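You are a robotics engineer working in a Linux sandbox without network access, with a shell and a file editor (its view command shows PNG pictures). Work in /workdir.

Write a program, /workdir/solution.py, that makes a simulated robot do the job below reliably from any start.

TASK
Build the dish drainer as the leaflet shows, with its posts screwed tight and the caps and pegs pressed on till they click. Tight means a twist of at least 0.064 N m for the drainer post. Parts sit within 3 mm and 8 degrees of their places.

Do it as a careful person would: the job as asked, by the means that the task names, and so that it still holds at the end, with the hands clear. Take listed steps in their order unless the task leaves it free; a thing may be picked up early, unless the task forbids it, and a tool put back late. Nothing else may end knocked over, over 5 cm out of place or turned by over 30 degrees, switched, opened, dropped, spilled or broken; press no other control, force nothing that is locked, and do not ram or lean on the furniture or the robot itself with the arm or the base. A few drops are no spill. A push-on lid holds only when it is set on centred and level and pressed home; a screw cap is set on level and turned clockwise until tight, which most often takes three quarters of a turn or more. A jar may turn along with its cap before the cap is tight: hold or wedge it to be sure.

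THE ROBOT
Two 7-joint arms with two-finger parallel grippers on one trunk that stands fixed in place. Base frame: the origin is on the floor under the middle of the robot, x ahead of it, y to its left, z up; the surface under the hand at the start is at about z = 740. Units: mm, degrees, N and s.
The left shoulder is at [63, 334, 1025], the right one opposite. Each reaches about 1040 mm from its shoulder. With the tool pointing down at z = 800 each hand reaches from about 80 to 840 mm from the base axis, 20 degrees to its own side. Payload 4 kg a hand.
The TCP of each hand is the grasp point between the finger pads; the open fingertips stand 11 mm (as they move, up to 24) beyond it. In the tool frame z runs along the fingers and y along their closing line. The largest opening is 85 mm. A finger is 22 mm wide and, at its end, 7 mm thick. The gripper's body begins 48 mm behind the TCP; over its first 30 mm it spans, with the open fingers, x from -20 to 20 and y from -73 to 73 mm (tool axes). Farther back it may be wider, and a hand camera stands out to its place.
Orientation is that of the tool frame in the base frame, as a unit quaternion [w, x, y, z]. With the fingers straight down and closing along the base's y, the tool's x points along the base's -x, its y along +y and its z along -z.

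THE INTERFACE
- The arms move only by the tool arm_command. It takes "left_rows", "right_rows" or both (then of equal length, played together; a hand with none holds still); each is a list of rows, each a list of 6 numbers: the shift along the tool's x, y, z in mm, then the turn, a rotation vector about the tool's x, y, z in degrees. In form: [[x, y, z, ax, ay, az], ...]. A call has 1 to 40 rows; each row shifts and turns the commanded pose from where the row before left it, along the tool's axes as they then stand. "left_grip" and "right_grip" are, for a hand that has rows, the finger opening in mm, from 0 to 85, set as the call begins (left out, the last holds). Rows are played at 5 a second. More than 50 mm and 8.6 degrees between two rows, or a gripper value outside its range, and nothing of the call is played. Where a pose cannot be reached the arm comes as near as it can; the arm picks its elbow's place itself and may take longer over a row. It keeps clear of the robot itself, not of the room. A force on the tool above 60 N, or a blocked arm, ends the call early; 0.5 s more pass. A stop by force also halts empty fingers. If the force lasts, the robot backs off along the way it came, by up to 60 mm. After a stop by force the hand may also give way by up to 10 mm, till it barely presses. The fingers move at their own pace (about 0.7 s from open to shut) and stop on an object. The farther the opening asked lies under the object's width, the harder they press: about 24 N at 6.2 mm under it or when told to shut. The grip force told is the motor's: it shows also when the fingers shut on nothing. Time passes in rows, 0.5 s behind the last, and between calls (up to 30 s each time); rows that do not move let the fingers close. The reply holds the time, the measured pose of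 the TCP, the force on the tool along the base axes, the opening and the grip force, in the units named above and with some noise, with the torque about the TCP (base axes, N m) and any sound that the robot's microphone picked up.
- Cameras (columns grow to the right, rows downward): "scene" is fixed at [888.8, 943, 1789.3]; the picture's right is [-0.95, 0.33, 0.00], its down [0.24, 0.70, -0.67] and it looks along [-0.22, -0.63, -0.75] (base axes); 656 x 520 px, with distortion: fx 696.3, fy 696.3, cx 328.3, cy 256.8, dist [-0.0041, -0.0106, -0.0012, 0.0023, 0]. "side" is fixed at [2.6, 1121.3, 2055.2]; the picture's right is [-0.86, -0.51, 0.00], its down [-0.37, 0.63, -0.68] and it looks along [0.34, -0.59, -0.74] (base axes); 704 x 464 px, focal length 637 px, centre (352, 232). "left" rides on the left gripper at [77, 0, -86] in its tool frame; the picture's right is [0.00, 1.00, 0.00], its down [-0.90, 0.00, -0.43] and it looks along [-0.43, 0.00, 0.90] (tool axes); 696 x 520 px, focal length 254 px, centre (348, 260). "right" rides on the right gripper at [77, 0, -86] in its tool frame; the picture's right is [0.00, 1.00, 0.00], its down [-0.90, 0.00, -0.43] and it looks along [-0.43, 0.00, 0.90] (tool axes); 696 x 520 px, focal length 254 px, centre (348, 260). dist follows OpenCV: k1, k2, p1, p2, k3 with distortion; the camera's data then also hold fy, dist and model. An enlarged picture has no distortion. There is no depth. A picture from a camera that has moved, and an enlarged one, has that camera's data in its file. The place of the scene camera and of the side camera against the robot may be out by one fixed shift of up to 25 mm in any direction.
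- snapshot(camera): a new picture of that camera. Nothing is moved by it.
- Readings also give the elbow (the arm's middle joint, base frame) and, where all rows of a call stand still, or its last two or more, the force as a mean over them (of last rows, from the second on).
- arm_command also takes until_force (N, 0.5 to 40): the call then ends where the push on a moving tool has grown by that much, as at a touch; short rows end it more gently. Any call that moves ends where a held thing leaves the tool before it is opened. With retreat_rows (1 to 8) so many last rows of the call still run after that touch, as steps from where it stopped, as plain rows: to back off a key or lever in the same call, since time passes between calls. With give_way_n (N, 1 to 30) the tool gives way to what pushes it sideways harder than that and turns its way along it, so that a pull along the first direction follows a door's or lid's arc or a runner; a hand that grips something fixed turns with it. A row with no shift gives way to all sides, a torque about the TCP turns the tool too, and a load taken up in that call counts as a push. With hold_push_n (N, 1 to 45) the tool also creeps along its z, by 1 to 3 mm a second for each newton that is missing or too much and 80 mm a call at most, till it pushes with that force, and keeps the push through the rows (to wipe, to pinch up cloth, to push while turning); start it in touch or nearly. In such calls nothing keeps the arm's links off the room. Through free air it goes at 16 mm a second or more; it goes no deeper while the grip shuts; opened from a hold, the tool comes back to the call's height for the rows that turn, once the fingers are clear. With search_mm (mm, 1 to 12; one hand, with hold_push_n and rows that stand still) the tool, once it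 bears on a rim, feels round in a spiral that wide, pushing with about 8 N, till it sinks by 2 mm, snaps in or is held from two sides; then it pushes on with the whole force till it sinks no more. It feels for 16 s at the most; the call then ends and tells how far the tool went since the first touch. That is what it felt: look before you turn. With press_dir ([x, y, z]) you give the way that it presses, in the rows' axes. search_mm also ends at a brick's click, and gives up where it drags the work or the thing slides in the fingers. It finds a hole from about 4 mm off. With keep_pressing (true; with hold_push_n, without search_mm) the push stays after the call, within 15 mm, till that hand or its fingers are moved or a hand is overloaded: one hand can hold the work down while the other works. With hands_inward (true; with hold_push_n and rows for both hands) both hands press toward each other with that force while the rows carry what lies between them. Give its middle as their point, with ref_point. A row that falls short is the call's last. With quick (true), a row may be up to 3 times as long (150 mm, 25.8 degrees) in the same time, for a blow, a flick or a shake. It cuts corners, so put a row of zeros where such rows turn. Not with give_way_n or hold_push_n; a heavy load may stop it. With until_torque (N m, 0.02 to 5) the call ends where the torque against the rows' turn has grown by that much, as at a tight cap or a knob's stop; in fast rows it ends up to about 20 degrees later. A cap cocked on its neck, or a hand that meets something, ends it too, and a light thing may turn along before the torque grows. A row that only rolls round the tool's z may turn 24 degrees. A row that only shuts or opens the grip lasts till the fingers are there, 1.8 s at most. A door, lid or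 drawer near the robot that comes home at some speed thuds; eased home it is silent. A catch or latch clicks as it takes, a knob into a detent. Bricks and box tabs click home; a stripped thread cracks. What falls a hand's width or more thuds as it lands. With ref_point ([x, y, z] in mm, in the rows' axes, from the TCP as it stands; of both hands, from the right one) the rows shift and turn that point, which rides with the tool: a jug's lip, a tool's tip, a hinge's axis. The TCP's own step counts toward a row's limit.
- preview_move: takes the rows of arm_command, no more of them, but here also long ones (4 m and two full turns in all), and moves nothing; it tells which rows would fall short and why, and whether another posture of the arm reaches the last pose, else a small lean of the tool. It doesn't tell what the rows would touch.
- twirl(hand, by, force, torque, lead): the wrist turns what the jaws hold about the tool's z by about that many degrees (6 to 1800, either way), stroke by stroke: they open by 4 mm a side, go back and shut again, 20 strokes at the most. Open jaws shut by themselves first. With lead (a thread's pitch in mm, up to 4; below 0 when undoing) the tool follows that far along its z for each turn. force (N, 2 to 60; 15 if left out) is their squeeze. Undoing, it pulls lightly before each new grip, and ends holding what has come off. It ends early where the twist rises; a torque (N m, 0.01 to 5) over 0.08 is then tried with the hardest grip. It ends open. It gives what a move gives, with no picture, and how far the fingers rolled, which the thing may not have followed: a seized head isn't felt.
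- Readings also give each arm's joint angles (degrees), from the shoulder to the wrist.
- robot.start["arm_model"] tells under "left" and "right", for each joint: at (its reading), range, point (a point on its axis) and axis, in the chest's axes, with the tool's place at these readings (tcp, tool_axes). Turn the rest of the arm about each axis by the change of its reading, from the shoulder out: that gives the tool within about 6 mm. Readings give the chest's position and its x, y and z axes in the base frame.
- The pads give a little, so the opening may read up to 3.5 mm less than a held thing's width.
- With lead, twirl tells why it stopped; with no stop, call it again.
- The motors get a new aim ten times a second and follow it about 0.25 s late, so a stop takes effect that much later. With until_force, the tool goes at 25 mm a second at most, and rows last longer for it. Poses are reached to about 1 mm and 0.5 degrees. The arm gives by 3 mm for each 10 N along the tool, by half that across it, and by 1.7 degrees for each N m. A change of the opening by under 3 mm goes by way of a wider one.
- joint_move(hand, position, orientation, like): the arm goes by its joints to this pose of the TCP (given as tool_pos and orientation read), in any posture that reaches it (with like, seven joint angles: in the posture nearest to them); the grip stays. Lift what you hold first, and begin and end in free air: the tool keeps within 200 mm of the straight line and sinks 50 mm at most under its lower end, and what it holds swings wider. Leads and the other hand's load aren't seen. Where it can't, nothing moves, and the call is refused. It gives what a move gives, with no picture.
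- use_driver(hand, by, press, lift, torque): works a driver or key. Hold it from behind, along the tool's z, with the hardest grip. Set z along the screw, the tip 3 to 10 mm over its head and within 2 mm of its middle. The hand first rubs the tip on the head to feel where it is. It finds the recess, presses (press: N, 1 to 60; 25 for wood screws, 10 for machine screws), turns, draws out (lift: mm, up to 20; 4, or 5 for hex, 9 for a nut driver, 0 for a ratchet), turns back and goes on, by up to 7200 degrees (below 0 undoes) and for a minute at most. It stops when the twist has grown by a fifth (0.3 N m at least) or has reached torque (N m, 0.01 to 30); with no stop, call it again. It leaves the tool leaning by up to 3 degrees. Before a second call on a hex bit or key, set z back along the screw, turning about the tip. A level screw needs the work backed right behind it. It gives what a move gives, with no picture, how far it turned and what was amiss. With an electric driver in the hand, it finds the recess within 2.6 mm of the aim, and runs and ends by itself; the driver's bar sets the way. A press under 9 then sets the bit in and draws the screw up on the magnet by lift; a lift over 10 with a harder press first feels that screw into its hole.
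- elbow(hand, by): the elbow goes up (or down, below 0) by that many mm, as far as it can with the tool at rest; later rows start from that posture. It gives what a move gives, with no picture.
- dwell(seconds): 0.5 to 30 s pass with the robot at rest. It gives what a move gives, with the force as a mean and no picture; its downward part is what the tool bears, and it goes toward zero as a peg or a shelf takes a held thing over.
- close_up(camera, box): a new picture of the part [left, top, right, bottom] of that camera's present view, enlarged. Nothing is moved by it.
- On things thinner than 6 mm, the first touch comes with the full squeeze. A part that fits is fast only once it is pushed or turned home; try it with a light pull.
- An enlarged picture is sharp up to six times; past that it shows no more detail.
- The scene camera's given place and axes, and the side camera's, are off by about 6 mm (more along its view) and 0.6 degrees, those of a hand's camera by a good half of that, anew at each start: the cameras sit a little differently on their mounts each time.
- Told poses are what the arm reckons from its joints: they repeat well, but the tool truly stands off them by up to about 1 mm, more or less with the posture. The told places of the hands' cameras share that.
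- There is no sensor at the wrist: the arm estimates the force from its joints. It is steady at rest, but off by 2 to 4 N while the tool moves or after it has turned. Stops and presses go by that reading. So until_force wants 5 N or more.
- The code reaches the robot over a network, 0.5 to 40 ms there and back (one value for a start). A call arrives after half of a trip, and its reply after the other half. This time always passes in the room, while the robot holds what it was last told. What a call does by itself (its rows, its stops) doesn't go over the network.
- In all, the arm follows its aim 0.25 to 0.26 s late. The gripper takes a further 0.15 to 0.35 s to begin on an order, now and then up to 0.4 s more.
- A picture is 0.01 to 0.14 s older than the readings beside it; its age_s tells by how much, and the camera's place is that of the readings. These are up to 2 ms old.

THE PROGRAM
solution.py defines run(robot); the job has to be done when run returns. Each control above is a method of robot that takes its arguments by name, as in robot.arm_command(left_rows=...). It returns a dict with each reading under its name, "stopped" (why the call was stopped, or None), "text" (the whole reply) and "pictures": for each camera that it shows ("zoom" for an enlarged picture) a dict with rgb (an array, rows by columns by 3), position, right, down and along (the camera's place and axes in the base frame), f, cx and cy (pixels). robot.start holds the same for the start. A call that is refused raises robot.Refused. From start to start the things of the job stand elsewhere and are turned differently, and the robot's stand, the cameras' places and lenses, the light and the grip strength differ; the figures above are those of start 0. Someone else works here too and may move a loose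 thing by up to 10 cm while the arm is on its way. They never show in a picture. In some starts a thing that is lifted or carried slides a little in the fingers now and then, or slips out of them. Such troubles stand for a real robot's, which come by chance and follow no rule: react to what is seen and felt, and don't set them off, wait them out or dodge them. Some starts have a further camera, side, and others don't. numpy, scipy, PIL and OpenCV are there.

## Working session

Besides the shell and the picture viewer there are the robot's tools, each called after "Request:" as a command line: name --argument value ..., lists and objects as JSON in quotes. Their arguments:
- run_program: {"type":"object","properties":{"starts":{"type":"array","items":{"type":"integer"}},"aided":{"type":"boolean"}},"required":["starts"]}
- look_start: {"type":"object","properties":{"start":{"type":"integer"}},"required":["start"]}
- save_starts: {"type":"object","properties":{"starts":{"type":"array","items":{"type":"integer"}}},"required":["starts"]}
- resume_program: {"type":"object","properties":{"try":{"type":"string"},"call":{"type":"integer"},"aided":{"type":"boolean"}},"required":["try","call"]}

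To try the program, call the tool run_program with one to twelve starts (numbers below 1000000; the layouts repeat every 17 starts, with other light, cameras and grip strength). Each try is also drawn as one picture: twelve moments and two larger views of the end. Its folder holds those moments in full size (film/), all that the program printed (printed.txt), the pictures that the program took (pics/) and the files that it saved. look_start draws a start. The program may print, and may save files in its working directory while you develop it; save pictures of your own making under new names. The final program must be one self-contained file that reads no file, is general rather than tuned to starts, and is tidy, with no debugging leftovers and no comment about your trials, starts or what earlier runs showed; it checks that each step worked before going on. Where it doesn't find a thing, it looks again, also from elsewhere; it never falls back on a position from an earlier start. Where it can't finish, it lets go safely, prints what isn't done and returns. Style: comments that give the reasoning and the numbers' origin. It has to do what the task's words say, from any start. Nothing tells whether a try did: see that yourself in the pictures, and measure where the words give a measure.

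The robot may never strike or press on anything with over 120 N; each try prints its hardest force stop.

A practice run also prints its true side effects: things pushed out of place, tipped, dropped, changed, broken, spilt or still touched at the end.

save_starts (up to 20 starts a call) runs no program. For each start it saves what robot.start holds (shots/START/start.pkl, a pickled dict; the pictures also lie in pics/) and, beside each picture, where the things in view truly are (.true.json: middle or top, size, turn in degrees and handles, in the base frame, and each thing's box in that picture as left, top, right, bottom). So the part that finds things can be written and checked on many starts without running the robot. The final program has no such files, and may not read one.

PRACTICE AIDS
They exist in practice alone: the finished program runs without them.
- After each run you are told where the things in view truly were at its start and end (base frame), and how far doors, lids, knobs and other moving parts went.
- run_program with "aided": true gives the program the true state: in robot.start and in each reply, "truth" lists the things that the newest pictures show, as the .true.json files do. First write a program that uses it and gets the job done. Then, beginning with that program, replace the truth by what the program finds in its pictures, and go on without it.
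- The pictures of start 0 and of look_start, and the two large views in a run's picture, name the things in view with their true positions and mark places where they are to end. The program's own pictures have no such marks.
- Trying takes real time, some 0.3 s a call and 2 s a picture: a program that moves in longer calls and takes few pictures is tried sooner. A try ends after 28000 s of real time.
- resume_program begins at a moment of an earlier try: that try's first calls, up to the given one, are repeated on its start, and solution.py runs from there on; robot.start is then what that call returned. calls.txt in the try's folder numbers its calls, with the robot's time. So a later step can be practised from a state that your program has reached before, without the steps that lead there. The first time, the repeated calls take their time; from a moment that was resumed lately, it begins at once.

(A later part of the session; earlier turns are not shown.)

```bash
cd /workdir && cat src/c_plan.py
```

```text
# ---------------------------------------------------------------------------- reach

# From the robot's arm model: shoulders, upper arm, forearm, and from the wrist to the TCP.
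SIDE, OTHER = {"left": 1, "right": -1}, {"left": "right", "right": "left"}
SHOULDER = {hand: np.array([60, 330 * SIDE[hand], 1025.0]) for hand in HANDS}
UPPER_ARM, FOREARM, WRIST = 420.8, 314.4, 309.5
LONGEST = UPPER_ARM + FOREARM - 13
DOWN = pose(turn=(0, 180, 0))
PARKED = {hand: pose((350, 450 * SIDE[hand], 1020)) @ spin(180) @ DOWN for hand in HANDS}
# The hands' middle lines keep this far apart, as each one's camera stands out 100 mm.
ARM_GAP = 215
Posture = namedtuple("Posture", "reach twist bend roll")


def wrist_of(tools):
    return tools[..., :3, 3] - WRIST * tools[..., :3, 2]


def posture(hand, tools):
    """The wrist's distance from the shoulder, and joints 5, 6 and 7, with the elbow up."""
    arm = wrist_of(tools) - SHOULDER[hand]
    reach = norm(arm)
    corner = (FOREARM ** 2 + reach ** 2 - UPPER_ARM ** 2) / (2 * FOREARM * reach)
    slope = np.degrees(np.arccos(arm[..., 2] / reach) + np.arccos(np.clip(corner, -1, 1)))
    forearm = (spin(np.degrees(np.arctan2(arm[..., 1], arm[..., 0])))
               @ pose(turn=np.multiply.outer(slope, (0, 1, 0))))
    M = np.swapaxes(forearm[..., :3, :3], -1, -2) @ tools[..., :3, :3]
    return Posture(reach, np.degrees(np.arctan2(M[..., 1, 2], M[..., 0, 2])),
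                   np.degrees(np.arccos(np.clip(M[..., 2, 2], -1, 1))),
                   SIDE[hand] * np.degrees(np.arctan2(-M[..., 2, 1], M[..., 2, 0])))


def high_elbow(hand, tools):
    """Where the elbow is when it stands as high as it can."""
    arm = wrist_of(tools) - SHOULDER[hand]
    reach = norm(arm)[..., None]
    along = np.minimum((UPPER_ARM ** 2 - FOREARM ** 2 + reach ** 2) / (2 * reach), UPPER_ARM)
    across = UP - arm * arm[..., 2:] / reach ** 2
    return (SHOULDER[hand] + along * arm / reach
            + np.sqrt(UPPER_ARM ** 2 - along ** 2) * across / norm(across)[..., None])


def arm_gap(hand, tools, other_tool):
    """For each pose, the distance between the middle lines of the two arms.

    An upper arm has no camera and swings less than the rest, so it may come 50 mm nearer."""
    def line(side, poses):
        joints = poses[..., :3, 3], wrist_of(poses), high_elbow(side, poses), SHOULDER[side]
        return np.stack([a + (b - a) * t for a, b in zip(joints, joints[1:])
                         for t in (0, 0.25, 0.5, 0.75)], -2)
    gaps = cdist(line(hand, tools).reshape(-1, 3), line(OTHER[hand], other_tool))
    slim = 50 * (np.arange(12) > 8)
    return (gaps.reshape(len(tools), 12, 12) + slim + slim[:, None]).min((1, 2))


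def strain(hand, tools, slack=0):
    """A cost for these poses, roughly in seconds.

    It is infinite where a joint nears its end, where the other arm stands when parked, and
    where the hand lies so flat that the forearm comes down to the things on the table.
    `slack` widens these limits, in mm or degrees."""
    reach, twist, bend, roll = posture(hand, tools)
    tilt = 180 - lean_of(tools)
    excess = np.max([300 - reach, reach - LONGEST, np.abs(twist) - 95, 18 - bend, bend - 112,
                     np.abs(roll) - 160, 150 - wrist_of(tools)[:, 0], tilt - 57,
                     ARM_GAP - arm_gap(hand, tools, PARKED[OTHER[hand]])], 0)
    cost = (np.maximum(reach - 690, 0) / 10 + np.maximum(np.abs(roll) - 90, 0) / 25
            + (tilt / 20) ** 2)
    return np.where(excess < slack, cost, np.inf)


def effort(hand, start, tools):
    """Roughly the seconds that the way from one pose to others takes."""
    return (norm(tools[..., :3, 3] - start[..., :3, 3]) / 300
            + np.abs(posture(hand, tools).roll - posture(hand, start).roll) / 70)


def tilt_and_yaw(tool):
    axis = np.cross(-UP, tool[:3, 2])
    tilt = axis / (norm(axis) + 1e-9) * (180 - lean_of(tool))
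    return tilt, yaw_of(pose(turn=-tilt) @ tool @ DOWN)


def way_between(hand, start, goal, roll):
    """Poses from start to goal, turning the way round that keeps joint 7 in its range.

    The wrist goes in a straight line, so it stays in reach. `roll` is joint 7's reading.
    """
    (tilt, yaw), (end_tilt, end_yaw) = tilt_and_yaw(start), tilt_and_yaw(goal)
    ways = []
    for turn in wrapped(end_yaw - yaw) + np.array([0, 360, -360]):
        steps = max(norm(goal[:3, 3] - start[:3, 3]) / 8, abs(turn) / 3, norm(end_tilt - tilt) / 2)
        t = np.linspace(0, 1, int(steps) + 2)[:, None]
        way = pose(turn=tilt + t * (end_tilt - tilt)) @ spin(yaw + t[:, 0] * turn) @ DOWN
        way[:, :3, 3] = (1 - t) * wrist_of(start) + t * wrist_of(goal) + WRIST * way[:, :3, 2]
        rolls = np.unwrap(posture(hand, way).roll, period=360)
        last = rolls[-1] + 360 * round((roll - rolls[0]) / 360)
        ways.append((max(abs(last), 170), len(ways), way))
    return min(ways)[2]


# ---------------------------------------------------------------------------- room

def surface_points(pieces, spacing):
    points = []
    for piece in pieces:
        for corners in piece[ConvexHull(piece).simplices]:
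            n = int(norm(corners - np.roll(corners, 1, 0)).max() / spacing * 1.5) + 1
            shares = [(i, j, n - i - j) for i in range(n + 1) for j in range(n + 1 - i)]
            points.append(np.array(shares) / n @ corners)
    points = np.concatenate(pieces + points)
    return points[np.unique(np.rint(points / spacing), axis=0, return_index=True)[1]]


@functools.lru_cache(None)
def gripper_points(opening):
    fingers, body = gripper_pieces(opening)
    return surface_points(fingers, 4), surface_points(body + CAMERA_PIECES, 14)


@functools.lru_cache(None)
def shape_points(shape):
    return surface_points(shape.solids, 5)


def draw_heights(heights, shape, T):
    """Raises the height map to the top of this thing, 1 mm wider all round."""
    for piece, faces in zip(shape.solids, shape.faces):
        world = moved(T, piece)
        (i0, i1), (j0, j1) = cell_of([world.min(0) - CELL, world.max(0) + CELL])
        x, y = np.meshgrid(np.arange(i0, i1 + 1), np.arange(j0, j1 + 1), indexing="ij")
        normals = faces[:, :3] @ T[:3, :3].T
        offsets = faces[:, 3] - normals @ T[:3, 3] - norm(normals[:, :2])
        upward = np.where(np.abs(normals[:, 2]) < 1e-4, 1e-4, normals[:, 2])
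        levels = -((np.dstack([x, y]) * CELL + CORNER) @ normals[:, :2].T + offsets) / upward
        top = np.minimum(levels[..., upward > 0].min(2), world[:, 2].max())
        inside = top >= levels[..., upward < 0].max(2) - 0.5
        patch = heights[i0:i1 + 1, j0:j1 + 1]
        patch[inside] = np.maximum(patch, top)[inside]


def widened(image, margin):
    size = 2 * int(margin / CELL) + 1
    return cv2.dilate(image, cv2.getStructuringElement(cv2.MORPH_ELLIPSE, (size, size)))


def around(point, radius):
    area = np.zeros(GRID, np.uint8)
    i, j = cell_of(point)
    return cv2.circle(area, (int(j), int(i)), int(radius / CELL), 1, -1)


class Terrain:
    """How high things stand on the table. All moves near things are vertical, so a pose
    that lies above this map can also be reached from above."""

    def __init__(self, ground, things):
        self.heights = ground.copy()
        for shape, T in things:
            draw_heights(self.heights, shape, T)
        self.maps = {0: self.heights}

    def clearance(self, poses, points, margin=0):
        """How far the points stay above all that stands within the margin of them."""
        if margin not in self.maps:
            self.maps[margin] = widened(self.heights, margin)
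        world = moved(poses, points)
        return (world[..., 2] - self.maps[margin][cell_of(world)]).min(-1)

    def hand_clearance(self, tools, opening, margin=0):
        """The same for a hand; its body is known less well than its fingers and gets 8 mm more."""
        fingers, body = gripper_points(round(opening))
        return np.minimum(self.clearance(tools, fingers, margin),
                          self.clearance(tools, body, margin + 8) - 4)


def distance_to(mask):
    return CELL * cv2.distanceTransform((mask == 0).astype(np.uint8), cv2.DIST_L2, 5)


def detour(hand, way, load, traps):
    """The way, bent so that the load passes over the traps as little as it can.

    The bend is a sum of five waves, found by ever finer random draws."""
    hazard = 0.1 + cv2.GaussianBlur(widened(traps.astype(np.float32), 14), (0, 0), 20 / CELL)
    orders = np.arange(1, 6)
    waves = np.sin(np.pi * np.outer(np.linspace(0, 1, len(way)), orders)) / orders
    track = moved(way, load[np.linspace(0, len(load) - 1, 12).astype(int)])
    best, draw = 0, np.random.default_rng(0).normal(size=(250, 5, 3)) * (1, 1, 0)
    draw[0] = 0
    for spread in (80, 50, 30, 15):
        trials = best + spread * draw
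        shifts = waves @ trials
        lengths = norm(np.diff(way[:, :3, 3] + shifts, axis=1))
        risks = hazard[cell_of(track + shifts[:, :, None])].mean(2)[:, 1:]
        tools = (pose(shifts[:, ::5]) @ way[::5]).reshape(-1, 4, 4)
        strained = np.isinf(strain(hand, tools, 3)).reshape(len(trials), -1)
        best = trials[np.argmin((lengths * risks).sum(1) + 100 * strained.sum(1))]
    return pose(waves @ best) @ way


def flight(hand, way, terrain, opening, load):
    """The way, with the hand 18 mm or more above the terrain, and drawn in toward the shoulder
    where the height takes it out of reach.

    An empty hand flies over one hill. A load, given by its points in the tool frame, keeps low
    so as to land softly if it slips, but high enough to fall clear of the fingers."""
    way, planned = way.copy(), way[:, 2, 3].copy()
    for _ in range(3):
        lack = 18 - terrain.hand_clearance(way, opening, 14)
        if load is None:
            z = np.maximum(way[:, 2, 3] + lack, planned)
            z = np.minimum(np.maximum.accumulate(z), np.maximum.accumulate(z[::-1])[::-1])
        else:
            tips = moved(way, [(0, 0, finger_reach(opening))])[:, 0, 2]
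            fall = np.clip(moved(way, load)[..., 2].max(1) - tips + 4, 24, 45)
            z = way[:, 2, 3] + np.maximum(lack, fall - terrain.clearance(way, load, 14))
            z[[0, -1]] = np.maximum(z, planned)[[0, -1]]
            z = grey_closing(maximum_filter1d(z, 5), 9)
        way[:, 2, 3] = z
        arm = wrist_of(way) - SHOULDER[hand]
        level = np.sqrt(np.maximum((LONGEST + 3) ** 2 - arm[:, 2] ** 2, 300 ** 2))
        way[:, :2, 3] -= arm[:, :2] * np.maximum(1 - level / norm(arm[:, :2]), 0)[:, None]
    return way


# ---------------------------------------------------------------------------- grips

Grip = namedtuple("Grip", "tool width cost")
Grasp = namedtuple("Grasp", "least hand grip gap starts costs")
Move = namedtuple("Move", "cost hand grip gap pick goal")
ROUND, EITHER_WAY = np.arange(0, 360, 15.0), np.array([0, 180.0])
SLANTS = (0, 10, -10, 20, -20, 30, -30, 40, -40)
CROSSWISE = (35, -35, 45, -45, 55, -55, 70, -70, 90, -90, 135, -135)


def grip(point, width, depth, slant=0, offset=0, facing=0, cost=0):
    """The tool's pose on a part. The fingertips go `depth` beyond the point, which lies
    `offset` from the pads' middle; the tool slants about its closing line."""
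    tool = (pose(point) @ spin(facing) @ pose(turn=(0, slant, 0)) @ DOWN
            @ pose((-offset, 0, depth - finger_reach(width))))
    return Grip(tool, width, cost)


def corner_grips(points, width, depths, offsets=(0, -3, 3, -6, 6), facings=(0,)):
    """Grips for a part that lies on its side, where only a corner of the pads has room."""
    return [grip(point, width, depth, slant, offset, facing, 8 - depth / 2 + abs(offset) / 4)
            for point in points for depth in depths for slant in CROSSWISE
            for offset in offsets for facing in facings]


def gap_grips(length, depths):
    """Grips from end to end, or aslant of that, which get a short lying part out of a gap."""
    lying = pose((0, 0, length / 2), (0, 90, 0))
    return [Grip(lying @ spin(90 + skew) @ grip((0, 0, 0), length, depth).tool, length,
                 12 - depth / 2 + abs(skew) / 5)
            for depth in depths for skew in (0, 22, -22, 45, -45, 68, -68)]


def corner_drop(slant):
    """How much lower than its middle a slanted fingertip reaches."""
    return 11 * abs(np.sin(np.radians(slant)))


# For each kind: its grips, and the turns about its z that leave it the same.
GRIPS = {
    HOOP: ([grip((0, 0, 78.5), 6, 14, slant) for slant in SLANTS]
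           + corner_grips([(45, 0, 52)], 6, (8, 2), (0, -9, 9), (90, -90)), EITHER_WAY),
    POST: ([grip((0, 0, 102), 14, 15, slant) for slant in SLANTS]
           + corner_grips([(0, 0, 80)], 14, (5.5, 2)), ROUND),
    SHELF: ([grip((62.5, 0, 22), 3, 15.5 - corner_drop(slant), slant, 0, facing)
             for slant in SLANTS[:7] for facing in (90, -90)], EITHER_WAY),
    CAP: ([grip((0, 0, 10), 19, depth - corner_drop(slant), slant, cost=7 - depth)
           for slant in SLANTS for depth in (7, 4)]
          + corner_grips([(0, 0, 10), (0, 0, 13)], 19, (7, 5, 3)) + gap_grips(21.5, (7, 4)), ROUND),
    PEG: ([grip((0, 0, 48), 12, 15, slant) for slant in SLANTS]
          + corner_grips([(0, 0, 38)], 12, (5.5, 2)), ROUND),
    CUP: ([grip((0, 0, 76), 54, 9 - corner_drop(slant) / 2, slant) for slant in SLANTS]
          + [grip((0, 0, 48), 52, 12, slant, cost=4) for slant in CROSSWISE], ROUND),
}


def rod_grips(spots, width, depths, turns=ROUND):
    """For each depth, a stack of grips at any slant all round these spots, whose z is a rod's axis."""
    slants = pose(turn=[(0, side * slant, 0) for side in (-1, 1) for slant in range(10, 180, 20)])
    return [Grip(combined(spots, spin(turns), slants, grip((0, 0, 0), width, depth).tool), width,
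                 8 - depth / 2) for depth in depths]


def stacked(shape):
    grips, turns = GRIPS[shape]
    return [each._replace(tool=spin(turns) @ each.tool) for each in grips]


# Grips that need only lift a part out from where it has fallen, each a stack of poses.
RESCUE_GRIPS = {
    HOOP: rod_grips(np.r_[pose([(x, 0, z) for x in (-45, 45) for z in range(8, 65, 14)]),
                          pose([(x, 0, 78.5) for x in range(-26, 27, 13)], (0, 90, 0))], 6, (10, 5, 2.8, 1.5)),
    POST: rod_grips(pose(on_axis(*range(12, 101, 11))), 14, (12, 6, 3, 1.5)),
    SHELF: rod_grips(pose([(x, y, 22) for x in (-62.5, 62.5) for y in range(-50, 51, 25)], (90, 0, 0)),
                     3, (12, 7), np.array([90, -90])),
    CAP: (stacked(CAP) + rod_grips(pose(on_axis(10)), 19, (8, 5, 3, 1.5))
          + rod_grips(pose(on_axis(10.8), (0, 90, 0)), 21.5, (7, 4, 2))),
    PEG: rod_grips(pose(on_axis(26, 35, 44, 53, 62)), 12, (12, 6, 3, 1.5)),
    CUP: stacked(CUP) + rod_grips(pose(on_axis(25, 40, 76)), 53, (14, 7)),
}
# How much wider than the part the fingers open to take it (where room is short, less), and to
# let it go.
TAKE_GAPS, LEAVE_GAP = (20, 8), 14
# Limits for the slope of the fingers' closing line, as sines: 17, 33 and 55 degrees.
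LEVEL, SLOPING, STEEP = 0.3, 0.55, 0.82


def upright_frame(shape, T):
    """For a round part, the same pose with its y axis level: the fingers close along it."""
    if len(GRIPS[shape][1]) == 2:
        return T
    return T @ spin(np.degrees(np.arctan2(T[2, 1], T[2, 0])))


def pose_costs(hand, tools, width, gap, rise, terrain, floor, slack, askew):
    """The cost of holding a part at these poses and of rising from there; infinite if it can't.

    `floor` is the least room that the fingertips need under them, and `askew` the sine of the
    steepest slope of their closing line."""
    slope = np.abs(tools[:, 2, 1])
    cost = np.where((slope < askew) & (tools[:, 2, 2] < -0.5), 20 * slope ** 2, np.inf)
    able = np.isfinite(cost)
    if able.any():
        cost[able] += sum(strain(hand, raised(tools[able], z), slack) for z in (0, rise)) / 2
    for opening in (min(width + gap, 85), width):
        able = np.isfinite(cost)
        if able.any():
            room = terrain.hand_clearance(tools[able], opening)
            snug = terrain.hand_clearance(tools[able], opening, 4) < floor
            cost[able] += np.where(room < floor - slack, np.inf, 2.0 * snug)
    return cost


def place_costs(hand, places, width, terrain, entry, slack=0):
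    """`entry` is how deep the part goes into its seat, or 0 on the table. A part in a seat
    may be let go before it is home, so there the fingers may lack some room."""
    floor, askew = (-3, LEVEL) if entry else (0.5, STEEP)
    return pose_costs(hand, places, width, LEAVE_GAP, max(entry + 25, 40), terrain, floor, slack, askew)


def plan_place(hand, tool, shape, held, width, goals, terrain, entry):
    """The best pose of the tool that brings a held part to one of the goals, or None.

    The part never sits in the fingers quite as planned, so the limits are a little wider."""
    places = np.concatenate([goal @ spin(GRIPS[shape][1]) for goal in goals]) @ inverse(held)
    costs = place_costs(hand, places, width, terrain, entry, 3) + 3 * effort(hand, tool, places)
    return places[costs.argmin()] if np.isfinite(costs.min()) else None


def pick_costs(hand, picks, width, gap, terrain, failed, askew):
    """The fingertips may just touch the table. Poses like those that have failed cost more."""
    costs = (TAKE_GAPS[0] - gap) / 4 + pose_costs(hand, picks, width, gap, 70, terrain, -0.1, 0, askew)
    for old in failed:
        distance, angle = apart(picks, old.pick)
        costs += 6 * (old.hand == hand) * (distance < 15) * (angle < 18)
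    return costs


def grasps(shape, start, terrain, failed=()):
    """The ways to take a part at this pose, those by the surest grips first.

    Each holds the tool's poses round the part, and their costs."""
    grips, turns = GRIPS[shape]
    starts = upright_frame(shape, start) @ spin(turns)
    options = [(each.cost + (TAKE_GAPS[0] - gap) / 4, each, gap) for each in grips for gap in TAKE_GAPS]
    for (least, each, gap), hand in itertools.product(sorted(options, key=lambda o: o[0]), HANDS):
        picks = starts @ each.tool
        askew = SLOPING if shape in (HOOP, SHELF) else LEVEL
        costs = each.cost + pick_costs(hand, picks, each.width, gap, terrain, failed, askew)
        if np.isfinite(costs.min()):
            yield Grasp(least, hand, each, gap, starts, costs)


def plan_move(shape, options, goal, terrain, tools, entry):
    """The cheapest of these grasps that also sets the part on the goal, or None.

    `tools` are the hands' present poses."""
    best = None
    for least, hand, each, gap, starts, costs in options:
        if best and least > best.cost:
            break
        picks, places = starts @ each.tool, goal @ spin(GRIPS[shape][1]) @ each.tool
        onward = place_costs(hand, places, each.width, terrain, entry) + effort(hand, picks[:, None], places)
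        costs = costs + effort(hand, tools[hand], picks) + onward.min(1)
        if costs.min() < (best.cost if best else np.inf):
            best = Move(costs.min(), hand, each, gap, picks[costs.argmin()], goal)
    return best


def plan_rescue(shape, start, terrain, failed):
    """A move with no goal, by the best grasp there is on a part that lies awkwardly, or None."""
    best = None
    for each, gap, hand in itertools.product(RESCUE_GRIPS[shape], TAKE_GAPS, HANDS):
        picks = upright_frame(shape, start) @ each.tool
        # A part that is held far from its middle may swing round between the pads.
        tips = moved(picks, [(0, 0, finger_reach(each.width))])[:, 0]
        costs = (each.cost + norm(tips - shape.centre(start)) / 20
                 + pick_costs(hand, picks, each.width, gap, terrain, failed, STEEP))
        if costs.min() < (best.cost if best else np.inf):
            best = Move(costs.min(), hand, each, gap, picks[costs.argmin()], None)
    return best


# Shut fingers with their tips 2 mm off the ground, behind a point that is to go along x.
PUSHERS = combined(pose([(-18, y, 2) for y in (0, 4, -4, 8, -8)]), spin(np.arange(0, 360, 90)),
                   np.array([grip((0, 0, corner_drop(slant)), 0, 0, slant).tool for slant in SLANTS]))


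def best_push(shape, start, terrain, crowded, table):
    """For a part that lies too close by a wall for any grip: the hand, its pose and the shift
    of the push that gains the part most room, or None. Only `crowded` has the part in it."""
    points, cores = moved(start, shape_points(shape)), moved(start, shape.cores)
    floor = points[:, 2].min()
    room = np.minimum(distance_to(terrain.heights > floor + 4), distance_to(1 - table) - 50)
    # A finger needs 30 mm beside the part's middle line, the hand's body three times as much.
    room = np.minimum(np.minimum(room, distance_to(terrain.heights > floor + 60) / 3), 30)
    best, heading = (-np.inf, None), np.degrees(np.arctan2(*start[1::-1, 2]))
    for length, yaw, hand in itertools.product((25, 50, 100, 150), heading + ROUND, HANDS):
        ahead = spin(yaw)[:3, 0]
        shifts = pose(np.outer(np.arange(0, length + 1, 6.25), ahead))
        gain = room[cell_of(cores + length * ahead)].max() - length / 25
        if gain > best[0] and terrain.clearance(shifts, cores).min() > 2:
            rear = points[points @ ahead < (points @ ahead).min() + 3].mean(0)
            tools = pose((*rear[:2], floor)) @ spin(yaw) @ PUSHERS
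            costs = strain(hand, tools) + strain(hand, shifts[-1] @ tools) + np.arange(len(tools)) / 100
            for ground, shift in [(crowded, shifts[0])] + [(terrain, shift) for shift in shifts[::2]]:
                able = np.isfinite(costs)
                costs[able] += np.where(ground.hand_clearance(shift @ tools[able], 0) < 0, np.inf, 0)
            if gain - costs.min() / 4 > best[0]:
                best = (gain - costs.min() / 4, (hand, tools[costs.argmin()], shifts[-1]))
    return best[1]


def plan_stroke(post, terrain, first_hand):
    """The hand, and its poses 10 degrees apart, for the best clockwise stroke on a post.

    Where no hand reaches the post from straight above, a slanted one goes round like a crank."""
    best = (0, None, None)
    for hand, each in itertools.product(HANDS, GRIPS[POST][0][:len(SLANTS)]):
        tools = post @ spin(-10.0 * np.arange(36)) @ each.tool
        costs = strain(hand, tools)
        able = np.isfinite(costs) & (terrain.hand_clearance(tools, 14 + LEAVE_GAP, 6) > 5)
        slant = 180 - lean_of(tools[0])
        for first, count in itertools.product(range(36), range(5, 24)):
            steps = (first + np.arange(count)) % 36
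            if able[steps].all() and np.abs(np.diff(posture(hand, tools[steps]).roll)).max() < 40:
                worth = (count * (3 if slant < 3 else 1) * (1.2 if hand == first_hand else 1)
                         / (1 + 0.1 * costs[steps].max()))
                if worth > best[0]:
                    best = (worth, hand, tools[steps])
    return best[1:]


def viewpoints(hand, target, distance):
    """Tool poses that show the target clear of the fingers, and their lines of sight."""
    tilts = pose(turn=[(0, 0, 0), (0, 18, 0), (0, -18, 0), (18, 0, 0), (-18, 0, 0),
                       (0, 36, 0), (0, -36, 0), (36, 0, 0), (-36, 0, 0)])
    rays = np.array([(-x, y, 1) for x in (0, 0.35, 0.75) for y in (0, -0.35, 0.35)
                     if x < 0.7 or y == 0])
    tools = (spin(ROUND)[:, None] @ DOWN @ tilts).reshape(-1, 4, 4)
    sights = moved(tools, rays / norm(rays)[:, None])
    places = target - distance * sights - moved(tools, [CAMERA[:3, 3]])
    tools = (pose(places) @ tools[:, None]).reshape(-1, 4, 4)
    able = np.isfinite(strain(hand, tools))
    return tools[able], sights.reshape(-1, 3)[able]
```

```bash
cd /workdir && cat src/d_arms.py; cat src/e_bench.py | head -200
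```

```text
# ---------------------------------------------------------------------------- arms

class Setback(Exception):
    """A step went wrong; looking again and trying anew may mend it."""


# Paces, as mm and degrees to a row. A plain row may have 50 and 8.6, a quick one three times that.
# The arm is 3.3 N/mm stiff and stops 0.25 s after 60 N, so at GENTLE a blow stays under 120 N.
BRISK, STEADY, LADEN, GENTLE, SLOW, CREEP = (80, 16), (40, 8), (25, 8), (12, 4), (5, 1), (2.5, 1)
STILL = [[0.0] * 6]
# The arm's force reading is off by up to 4 N while it moves; a touch is twice that.
TOUCH = 8


def rows_through(poses, pace):
    """Rows that lead through these poses at an even pace."""
    distances, angles = apart(poses[:-1], poses[1:])
    clock = np.r_[0, np.cumsum(np.maximum(distances / pace[0], angles / pace[1]) + 1e-6)]
    ticks = np.linspace(0, clock[-1], int(clock[-1]) + 2)
    stops = pose(np.stack([np.interp(ticks, clock, poses[:, k, 3]) for k in range(3)], 1))
    stops[:, :3, :3] = Slerp(clock, Rotation.from_matrix(poses[:, :3, :3]))(ticks).as_matrix()
    steps = inverse(stops[:-1]) @ stops[1:]
    return np.c_[steps[:, :3, 3], turn_of(steps)].tolist()


class Arms:
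    """The robot's controls, in terms of poses."""

    def __init__(self, robot):
        self.robot, self.now = robot, robot.start
        self.lenses = {hand: Lens() for hand in HANDS}
        self.clicks = 0     # parts heard to snap on, less those heard to pop off

    def ask(self, name, **arguments):
        """Works a control and listens."""
        try:
            reply = getattr(self.robot, name)(**arguments)
        except self.robot.Refused as refusal:
            raise Setback(f"{name} was refused: {refusal}") from refusal
        heard = " ".join(line for line in reply["text"].splitlines() if line.startswith("heard"))
        self.clicks += heard.count("snap") + heard.count("click") - heard.count("pop")
        return reply

    def call(self, name, **arguments):
        """Works a control that moves an arm, and returns why it stopped early, if it did."""
        self.now = self.ask(name, **arguments)
        return self.now["stopped"]

    def tool(self, hand):
        w, x, y, z = self.now[hand + "_orientation"]
        return pose(self.now[hand + "_tool_pos"],
                    Rotation.from_quat([x, y, z, w]).as_rotvec(degrees=True))

    def opening(self, hand):
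        return self.now[hand + "_gripper_width"]

    def play(self, hand, rows, opening=None, **options):
        if opening is not None:
            options[hand + "_grip"] = float(np.clip(opening, 0, 85))
        for first in range(0, len(rows), 40):
            stopped = self.call("arm_command", **{hand + "_rows": rows[first:first + 40]}, **options)
            if stopped:
                return stopped
        return None

    def follow(self, hand, poses, pace, opening=None, rest=0):
        """Goes through these poses in free air, and then stands still for `rest` rows."""
        rows = rows_through(np.array([self.tool(hand), *poses]), pace) + STILL * rest
        stopped = self.play(hand, rows, opening, quick=pace == BRISK)
        if stopped:
            raise Setback(f"the {hand} hand {stopped}")

    def settle(self, hand, goal, within=0.7):
        """Goes straight to a pose nearby, and makes up for what the joints' friction leaves."""
        for _ in range(3):
            distance, angle = apart(self.tool(hand), goal)
            if distance < within and angle < within:
                return
            self.follow(hand, [goal], GENTLE, rest=1)

    def rise(self, hand, height):
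        """Goes straight up. After a push the first millimetres commanded only take that off."""
        self.settle(hand, raised(self.tool(hand), height), 4)

    def lower(self, hand, depth, pace=CREEP):
        """Goes straight down until it touches something; tells whether it did."""
        tool = self.tool(hand)
        rows = rows_through(np.array([tool, raised(tool, -depth)]), pace)
        return bool(self.play(hand, rows, until_force=TOUCH))

    def press(self, hand, force, seconds, **options):
        """Presses straight down with this force."""
        down = (self.tool(hand)[:3, :3].T @ -UP).tolist()
        self.play(hand, STILL * round(5 * seconds), hold_push_n=force, press_dir=down, **options)

    def set_fingers(self, hand, opening):
        self.play(hand, STILL, opening)

    def mind_elbow(self, hand):
        """Rolls swing the elbow outward, where a wall may be; this puts it up again."""
        elbow, high = np.array(self.now[hand + "_elbow"]), high_elbow(hand, self.tool(hand))
        if SIDE[hand] * elbow[1] > 460 and SIDE[hand] * (elbow[1] - high[1]) > 90:
            self.call("elbow", hand=hand, by=300)

    def is_wound(self, hand):
        """Where the elbow passes over the shoulder, joints 1 and 3 may swing round by half a
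        turn. Joint 1 then meets its end as soon as the elbow has to go inward or outward."""
        return abs(self.now[hand + "_joint angles"][0]) > 105

    def unwind(self, hand):
        """For a parked hand: its elbow is right over the shoulder, so the hand hardly moves."""
        joints = self.now[hand + "_joint angles"]
        self.call("joint_move", hand=hand, position=self.now[hand + "_tool_pos"],
                  orientation=self.now[hand + "_orientation"],
                  like=[-22, 5, 0, joints[3], 0, joints[5], joints[6]])

    def way_to(self, hand, goal):
        return way_between(hand, self.tool(hand), goal, self.now[hand + "_joint angles"][6])

    def travel(self, hand, way, terrain, opening=None, load=None):
        """Goes straight up, along the way above the terrain, and straight down to its end;
        tells whether it got there."""
        goal = way[-1]
        for width in {round(each) for each in (self.opening(hand), opening) if each is not None}:
            way = flight(hand, way, terrain, width, load)
        if way[:, 2, 3].max() > 1200:
            raise Setback(f"there is no clear way for the {hand} hand")
        if apart(self.tool(hand), way[0])[0] > 3:
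            self.follow(hand, way[:1], STEADY if load is None else LADEN)
        # The elbow swings by half the roll, so it is minded after each 70 degrees.
        legs = int(np.ptp(np.unwrap(posture(hand, way).roll, period=360)) / 70) + 1
        for leg in np.array_split(way, legs):
            self.follow(hand, leg, BRISK if load is None else LADEN, opening)
            self.mind_elbow(hand)
        distance, angle = apart(self.tool(hand), way[-1])
        if distance < 10 and angle < 3:
            self.follow(hand, [way[-1], goal], GENTLE, rest=2)
            return True
        self.call("elbow", hand=hand, by=300)
        return False

    def look(self, hand, points=None):
        """A picture of this hand's camera, enlarged to these points if any are given."""
        eye = self.tool(hand) @ CAMERA
        if points is None:
            picture = self.ask("snapshot", camera=hand)["pictures"][hand]
        else:
            local = moved(inverse(eye), points)
            uv = PICTURE / 2 + FOCAL * local[:, :2] / np.maximum(local[:, 2:], 20)
            low, high = np.clip([uv.min(0) - 12, uv.max(0) + 12], 0, PICTURE)
            size = PICTURE * np.clip(((high - low) / PICTURE).max(), 0.2, 1)
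            corner = np.clip((low + high - size) / 2, 0, PICTURE - size)
            box = [int(edge) for edge in (*corner, *(corner + size))]
            picture = self.ask("close_up", camera=hand, box=box)["pictures"]["zoom"]
        # The picture tells its axes more finely than the quaternion does.
        axes = np.c_[picture["right"], picture["down"], picture["along"]]
        eye[:3, :3] = Rotation.from_matrix(axes).as_matrix()
        return View(picture, self.lenses[hand], eye, self.opening(hand))


# ---------------------------------------------------------------------------- the bench

# The cup, the tallest thing that stands loose, ends 94 mm above the table. An empty hand keeps
# above that everywhere, as such a thing may have been moved since it was last seen.
CRUISE = TABLE + 95
# A post on its board ends 136 mm above the table, the leaflet 262 mm.
ABOVE_PARTS, ABOVE_ALL = TABLE + 145, TABLE + 255
# Where the left hand looks first (x, y, yaw), and what it looks at next (x, y). The right hand
# does the same, mirrored, and between them they see the whole table from two sides.
STATIONS = ((430, 475, 90), (540, 285, 90), (430, 125, 270))
TARGETS = ((620, 90), (650, 430), (370, 480), (350, 180))
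SHELF_SEAT = pose((89, 0, 128))
COUNTS = {POST: 4, HOOP: 5, SHELF: 1, CUP: 1, CAP: 4, PEG: 2}


class Part:
    """A part that is not fitted yet."""

    def __init__(self, shape, T):
        self.shape, self.pose = shape, T
        self.tries, self.failed = 0, []     # how often it was chosen; grasps that missed it

    @property
    def centre(self):
        return self.shape.centre(self.pose)


def patches(mask, least):
    """The rim of each patch of a mask that has at least so many cells."""
    solid = cv2.morphologyEx(mask.astype(np.uint8), cv2.MORPH_OPEN, np.ones((5, 5)))
    rims = cv2.findContours(solid, cv2.RETR_EXTERNAL, cv2.CHAIN_APPROX_SIMPLE)[0]
    return [rim for rim in rims if cv2.contourArea(rim) > least]


def filled(rims):
    mask = np.zeros(GRID, np.uint8)
    for rim in rims:
        cv2.fillConvexPoly(mask, cv2.convexHull(rim), 1)
    return mask


def ball_around(point, radius):
    directions = block(*[(-1, 0, 1)] * 3)
    return point + radius * directions / np.maximum(norm(directions), 1)[:, None]


def at_rest(shape, found, views, known, heights):
    """The fitted pose, with what the pictures leave open set by gravity.

    A part that is within 8 degrees and 4 mm of resting on level ground is fitted anew as resting
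    there. Else, one that is nearly upright, as in a rack, is taken to be upright."""
    T, middle = upright_frame(shape, found.pose), pose(shape.centre(found.pose))
    for (rest, _), turn in itertools.product(shape.rests, EITHER_WAY):
        up = (T @ spin(turn))[:3, :3] @ rest[2, :3]
        level = middle @ pose(turn=np.degrees(np.cross(up, UP))) @ inverse(middle) @ T
        level = shape.set_down(level, heights[cell_of(moved(level, shape.cores))].max())
        if angle_between(up, UP) < 8 and norm(shape.centre(level) - middle[:3, 3]) < 4:
            again = fit(shape, level, views, (2, 2, 0.1, 0.1, 0.1, 2), known=known)
            if again.agreement > found.agreement - 0.1:
                return again.pose
    if lean_of(T) < 3 and shape is not SHELF:
        T = middle @ spin(yaw_of(T)) @ pose(-shape.middle)
    return shape.set_down(T, max(moved(T, shape.vertices)[:, 2].min(), TABLE))


class Bench:
    """What is known of the table and the things on it, and the looking that finds it out."""

    def __init__(self, arms):
        self.arms = arms
        self.table = around((480, 0), 900)
        self.ground = np.full(GRID, ABOVE_ALL, np.float32)
        self.base = self.leaflet = None
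        self.strayed = False    # whether the drainer may be elsewhere by now
        self.searching = False  # whether the hands are out looking for a missing thing
        self.loose = []         # parts
        self.fitted = []        # (shape, pose on the base)
        self.busy = None        # the hand that holds something
        self.unreached = []     # (hand, pose) of viewpoints that an arm failed to get to

    # -- the room

    def parts(self, shape):
        return [part for part in self.loose if part.shape is shape]

    def things(self, without=None):
        things = [(part.shape, part.pose) for part in self.loose if part is not without]
        if self.base is not None:
            things += [(BASE, self.base)] + [(shape, self.base @ T) for shape, T in self.fitted]
        if self.leaflet is not None:
            things.append((LEAFLET, self.leaflet))
        return things

    def terrain(self, without=None):
        return Terrain(self.ground, self.things(without))

    def airspace(self):
        """The terrain for an empty hand. A missing part may stand anywhere, also on the drainer."""
        things = self.things()
        if self.searching:
            things += [(shape, raised(self.base @ T, 70)) for shape, T in self.fitted]
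        return Terrain(np.maximum(self.ground, ABOVE_PARTS if self.searching else CRUISE), things)

    def screens(self, part=None):
        """The pieces of other things that may hide this part or be taken for it.

        Parts show well on the light base and shelf, and may fall on them. Only a search with
        no guess has to keep off the slots of the shelf, while that lies on the table."""
        return [piece for shape, T in self.things(part) for piece in shape.pieces(T)
                if shape not in (BASE, SHELF) or shape is SHELF and not part and T[2, 3] < CRUISE]

    def traps(self, without):
        """How hard a part is to get back from each place that it may fall on: 1 for tall things
        and the table's edge, 3 for the gaps between tall things and the shelf's hole."""
        tall = (self.terrain(without).heights > TABLE + 40).astype(np.uint8)
        gaps = (1 - widened(1 - widened(tall, 24), 26)) & (1 - tall)
        hole = tall & around((self.base @ SHELF_SEAT)[:3, 3], 27)
        return np.maximum(tall | widened(1 - self.table, 24), 3 * (gaps | hole))

    def gaps(self, hand, way):
        return arm_gap(hand, way, self.arms.tool(OTHER[hand]))

    def fly(self, hand, goal, opening, part, load):
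        """Goes to a pose after getting the other hand out of the way; tells whether it got there."""
        arms, other, airspace = self.arms, OTHER[hand], self.airspace()
        way = arms.way_to(hand, goal)
        if part:
            way = detour(hand, way, load, self.traps(part))
        if self.busy != other and self.gaps(hand, way).min() < ARM_GAP:
            arms.travel(other, arms.way_to(other, PARKED[other]), airspace)
        return arms.travel(hand, way, self.terrain(part) if part else airspace, opening, load)

    def move(self, hand, goal, opening=None, part=None, held=None):
        """Takes a hand to a pose. It may hold a part, at the pose `held` in its tool frame."""
        load = moved(held, shape_points(part.shape)) if part else None
        for attempt in range(3):
            if self.arms.is_wound(hand) and (attempt or not part):
                if self.fly(hand, PARKED[hand], None, part, load):
                    self.arms.unwind(hand)
            if self.fly(hand, goal, opening, part, load):
                return
        raise Setback(f"the {hand} hand does not reach its goal")

    # -- looking

    def go_and_face(self, hands, target, distance, dislike, without=None):
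        """Takes the hand that can do so best to where it sees the target; returns it, or None."""
        heights, airspace = self.terrain(without).heights, self.airspace()
        options = []
        for hand in hands:
            tools, sights = viewpoints(hand, target, distance)
            if len(tools):
                rays = target - sights[:, None] * np.arange(25.0, distance, 3)[:, None]
                hidden = (rays[..., 2] < heights[cell_of(rays)]).any(1)
                costs = (effort(hand, self.arms.tool(hand), tools) + 0.3 * strain(hand, tools)
                         + 6 * hidden + dislike(tools, sights))
                options += [(cost, hand, tool) for cost, tool in zip(costs, tools)]
        for _, hand, tool in sorted(options, key=lambda option: option[0]):
            if airspace.hand_clearance(tool, 85, 14) > 18 and all(
                    side != hand or apart(tool, old)[0] > 100 for side, old in self.unreached):
                gaps = self.gaps(hand, self.arms.way_to(hand, tool))
                if self.busy != OTHER[hand] or gaps.min() >= min(ARM_GAP, gaps[0]):
                    self.unreached.append((hand, tool))
                    self.move(hand, tool, 85)
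                    self.unreached.pop()
                    return hand
        return None

    def views_of(self, target, radius, count, distance, without=None, hands=HANDS, rolled=False):
        """Pictures of a spot: first a steep one, then others from directions unlike those so far.

        The table should be behind it, as a dark part doesn't show against the robot's stand."""
        views = []

        def dislike(tools, sights):
            behind = target + sights * (TABLE - 35 - target[2]) / np.minimum(sights[:, 2:], -0.1)
            cost = 3.0 * (self.table[cell_of(behind)] == 0)
            cost += 0 if views else angle_between(sights, -UP) / 8
            for view in views:
                cost += np.maximum(40 - angle_between(sights, target - view.eye[:3, 3]), 0) / 6
                if rolled:
                    cost += np.maximum(80 - apart(tools @ CAMERA, view.eye)[1], 0) / 12
            return cost

        for _ in range(count):
            hand = self.go_and_face(hands, target, distance, dislike, without)
            if hand is None:
                break
            views.append(self.arms.look(hand, ball_around(target, radius)))
            hands = (hand,)
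        return views

    def overview(self):
        views = []
        for hand, (x, y, yaw) in itertools.product(HANDS, STATIONS):
            self.move(hand, pose((x, y * SIDE[hand], 1030)) @ spin(yaw * SIDE[hand]) @ DOWN, 85)
            views.append(self.arms.look(hand))
        return views
```

```bash
cd /workdir && cat src/e_bench.py | tail -n +201
```

```text
    def second_overview(self):
        return [view for hand, (x, y) in itertools.product(HANDS, TARGETS) for view in
                self.views_of(np.array([x, y * SIDE[hand], TABLE]), 500, 1, 390, hands=(hand,))]

    def look_round(self, near=None, radius=0):
        """Sets of pictures, each with the area to search: around a place, then everywhere."""
        def nearby():
            return self.views_of(np.r_[near[:2], TABLE + 30], radius, 3, 350)

        for look in (nearby, self.overview, self.second_overview)[near is None:]:
            self.searching = True
            try:
                views = look()
            finally:
                self.searching = False
            yield views, self.table & around(near, radius + 40) if look is nearby else self.table

    # -- the first survey

    def survey(self):
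        """Finds the base, the cameras' errors, the table, the leaflet and the parts."""
        views = []
        for more, area in self.look_round():
            views += more
            if self.find_drainer(views, area) and self.calibrate(views) and self.map_table(views):
                break
        else:
            raise Setback("the base, the table or the leaflet was not found")
        self.ground[:] = ABOVE_PARTS
        holes = moved(self.base, HOLES).mean(0)
        closer = [view for hand in HANDS
                  for view in self.views_of(holes, 110, 3, 285, hands=(hand,), rolled=True)]
        views += self.second_overview()
        if not (self.calibrate(views + closer) and self.map_table(views)):
            raise Setback("the base or the leaflet was not seen again")
        self.loose = []
        for shape, count in COUNTS.items():
            found = find(shape, views, self.table, self.screens(), count)
            self.loose += [Part(shape, each.pose) for each in found]
        self.map_racks()
        # A part that isn't known is an obstacle that isn't known, so it is sought at once.
        for shape, count in COUNTS.items():
            for _ in range(count - len(self.parts(shape))):
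                self.seek(shape, itertools.chain([(views, self.table)], self.look_round()))

    def calibrate(self, views):
        fits = [(view, fit(BASE, self.base, [view], (4, 4, 3, 0.3, 0.3, 1))) for view in views]
        sightings = [(view, each.pose) for view, each in fits
                     if is_sure(each) and len(outline(HOLES_ALONE, each.pose, view).points) > 20]
        if sightings:
            self.base = calibrate(sightings)
        return bool(sightings)

    def map_table(self, views):
        """Maps the green table top, the wooden boards on it, and the leaflet."""
        green = patches(Evidence(views, "table").at(TABLE) > 0.5, 2000)
        if not green:
            return False
        table = widened(filled([np.concatenate(green)]), 12)
        lattice = np.zeros_like(table)
        lattice[::5, ::5] = table[::5, ::5]
        guesses = candidates(LEAFLET, Evidence(views, "plain"), LEAFLET.rests, [TABLE], lattice, 1)
        if not guesses:
            return False
        wood = patches(Evidence(views, "board").at(BOARD) * table > 0.5, 500)
        boards = filled(cv2.boxPoints(cv2.minAreaRect(rim)).astype(np.int32) for rim in wood)
        self.table = table
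        self.ground = np.where(widened(boards, 2), BOARD, TABLE).astype(np.float32)
        self.leaflet = fit(LEAFLET, guesses[0], views, (6, 6, 2, 0.2, 2, 1.5)).pose
        return True

    def map_racks(self):
        """The hoops stand in two rails 14 mm high, and the posts on pins."""
        racks = {HOOP: [block((x - 10, x + 10), (-26, 26), (0, 15)) for x in (-45, 45)],
                 POST: [turned((5, 0), (5, 11))]}
        for shape, pieces in racks.items():
            rack = Shape("rack", "plain", pieces)
            for part in self.parts(shape):
                draw_heights(self.ground, rack, rack.set_down(levelled(part.pose), BOARD))

    # -- loose parts

    def examine(self, part):
        """Looks closely at a part from two sides; tells whether it is there."""
        shape, known, heights = part.shape, self.screens(part), self.terrain(part).heights
        views = self.views_of(part.centre, shape.radius + 8, 2, 215 + shape.radius / 2, part)
        if not views:
            return False
        best = fit(shape, part.pose, views, (3, 3, 3, 3, 3, 3), known=known)
        if shape is CAP:
            best = refit_cap(best, views)
        if best.agreement < 0.75:
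            area = around(part.centre, shape.radius + 20)
            best = max([best] + find(shape, views, area, known, 1, heights), key=merit)
        taken = any(other is shape and norm(shape.centre(T) - shape.centre(best.pose)) < 12
                    for other, T in self.things(part))
        if taken or best.count < 20 or trust(shape, best, views) < 0.9:
            return False
        if shape is POST and 70 < lean_of(best.pose) < 110:
            best = best._replace(pose=pin_end(best.pose, views))
        part.pose = at_rest(shape, best, views, known, heights)
        return True

    def seek(self, shape, looks):
        """One more loose part of a kind, hinted at by these looks and then seen closely, or None."""
        for views, area in looks:
            heights = self.terrain().heights
            for each in find(shape, views, area, self.screens(), 3, heights) if views else ():
                part = Part(shape, each.pose)
                self.loose.append(part)
                if self.examine(part):
                    return part
                self.loose.remove(part)
        return None

    def locate(self, part):
        """The part with its pose renewed. It may have fallen, or been moved by 100 mm."""
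        airborne = self.terrain(part).clearance(part.pose, shape_points(part.shape)) > 10
        if not airborne and self.examine(part):
            return part
        self.loose.remove(part)
        return self.seek(part.shape, self.look_round(part.centre, 120 + part.shape.radius))

    # -- the drainer

    def marker(self):
        """The shape by which the drainer is known at this stage, and its pose on the base."""
        if any(shape is SHELF for shape, _ in self.fitted):
            return SHELF, SHELF_SEAT
        firm = {HOOP: HOOP_ANKLES, POST: [POST_BODY]}
        marks = [("dark", moved(T, piece)) for shape, T in self.fitted for piece in firm[shape]]
        screens = [piece for shape, T in self.fitted for piece in shape.pieces(T)]
        marks += [(colour, piece) for colour, piece in BASE.marks if piece is TRAY
                  or all(abs(piece[0, 0] - T[0, 3]) > 10 for _, T in self.fitted)]
        return Shape("drainer", "dark", [TRAY], marks=marks, screens=screens), np.eye(4)

    def find_drainer(self, views, area):
        """Looks for the drainer anywhere in the area; tells whether it was found."""
        shape, seat = self.marker()
        clue = SHELF if shape is SHELF else BASE
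        # The holes look the same from both ends; the tray's outline tells which end is which.
        # The shelf doesn't tell, but a drainer that is pushed aside isn't turned round.
        middle = clue.cores.mean(0) * (1, 1, 0)
        ends = np.eye(4), pose(middle) @ spin(180) @ pose(-middle)
        fits = [fit(shape, guess @ end, [view], (4, 4, 2, 0.3, 0.3, 2)) for view in views
                for guess in candidates(clue, Evidence([view], "dark"), clue.rests,
                                        [TABLE + seat[2, 3]], area, 2) for end in ends
                if clue is BASE or apart(guess @ end, self.base)[1] < 90]
        fits = [each for each in fits if is_sure(each)]
        if fits:
            self.base, self.strayed = max(fits, key=merit).pose @ inverse(seat), False
        return bool(fits)

    def seek_drainer(self):
        if not any(self.find_drainer(*look) for look in self.look_round(self.base[:3, 3], 300)):
            raise Setback("the drainer was not found")

    def base_in(self, view, load):
        """The base's pose as this view shows it, or None. It slides a little when worked on."""
        shape, seat = self.marker()
        known = load + [piece for part in self.loose for piece in part.shape.pieces(part.pose)]
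        known += [piece for other, T in self.fitted if other in (CAP, PEG, CUP)
                  for piece in other.pieces(self.base @ T)]
        start = pose((*self.base[:2, 3], TABLE)) @ spin(yaw_of(self.base)) @ seat
        for slid in (2, 7):
            found = fit(shape, start, [view], (slid, slid, 0.4, 0.05, 0.05, slid / 3), known=known)
            if found.agreement > 0.6 and found.count > 25:
                return found.pose @ inverse(seat)
        return None

    def post_watcher(self, hand, part, target):
        """Sets the other hand where it sees the target from the side, across the working hand's
        fingers but 35 degrees off, so that hoops in a row do not cover each other."""
        closing = self.arms.tool(hand)[:3, 1] * (1, 1, 0)

        def dislike(_, sights):
            aside = angle_between(sights * (1, 1, 0), closing)
            return (np.abs(np.minimum(aside, 180 - aside) - 35) / 12
                    + np.maximum(55 - angle_between(sights, -UP), 0) / 5)

        self.go_and_face((OTHER[hand],), target, 370, dislike, part)

    def close_views(self, hand, part):
        """Pictures of a part over the drainer, from both hands. They renew the base's pose."""
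        corners, load = moved(part.pose, part.shape.vertices), part.shape.pieces(part.pose)
        shape, seat = self.marker()
        wide, near = self.arms.look(hand), self.arms.look(hand, corners)
        side = self.arms.look(OTHER[hand], np.r_[corners, moved(self.base @ seat, 0.9 * shape.vertices)])
        side.hand_pieces += wide.hand_pieces
        own, other = self.base_in(wide, load), self.base_in(side, load)
        self.strayed = own is None and other is None
        if self.strayed:
            if not self.find_drainer([wide, self.arms.look(OTHER[hand])], self.table):
                raise Setback("the drainer is not where it was")
            return [near]
        self.base = other if own is None else own
        if other is None:
            return [near]
        # The arms' errors differ by a millimetre or so; the base ties them together.
        side.told = self.base @ inverse(other) @ side.told
        return [near, side]
```

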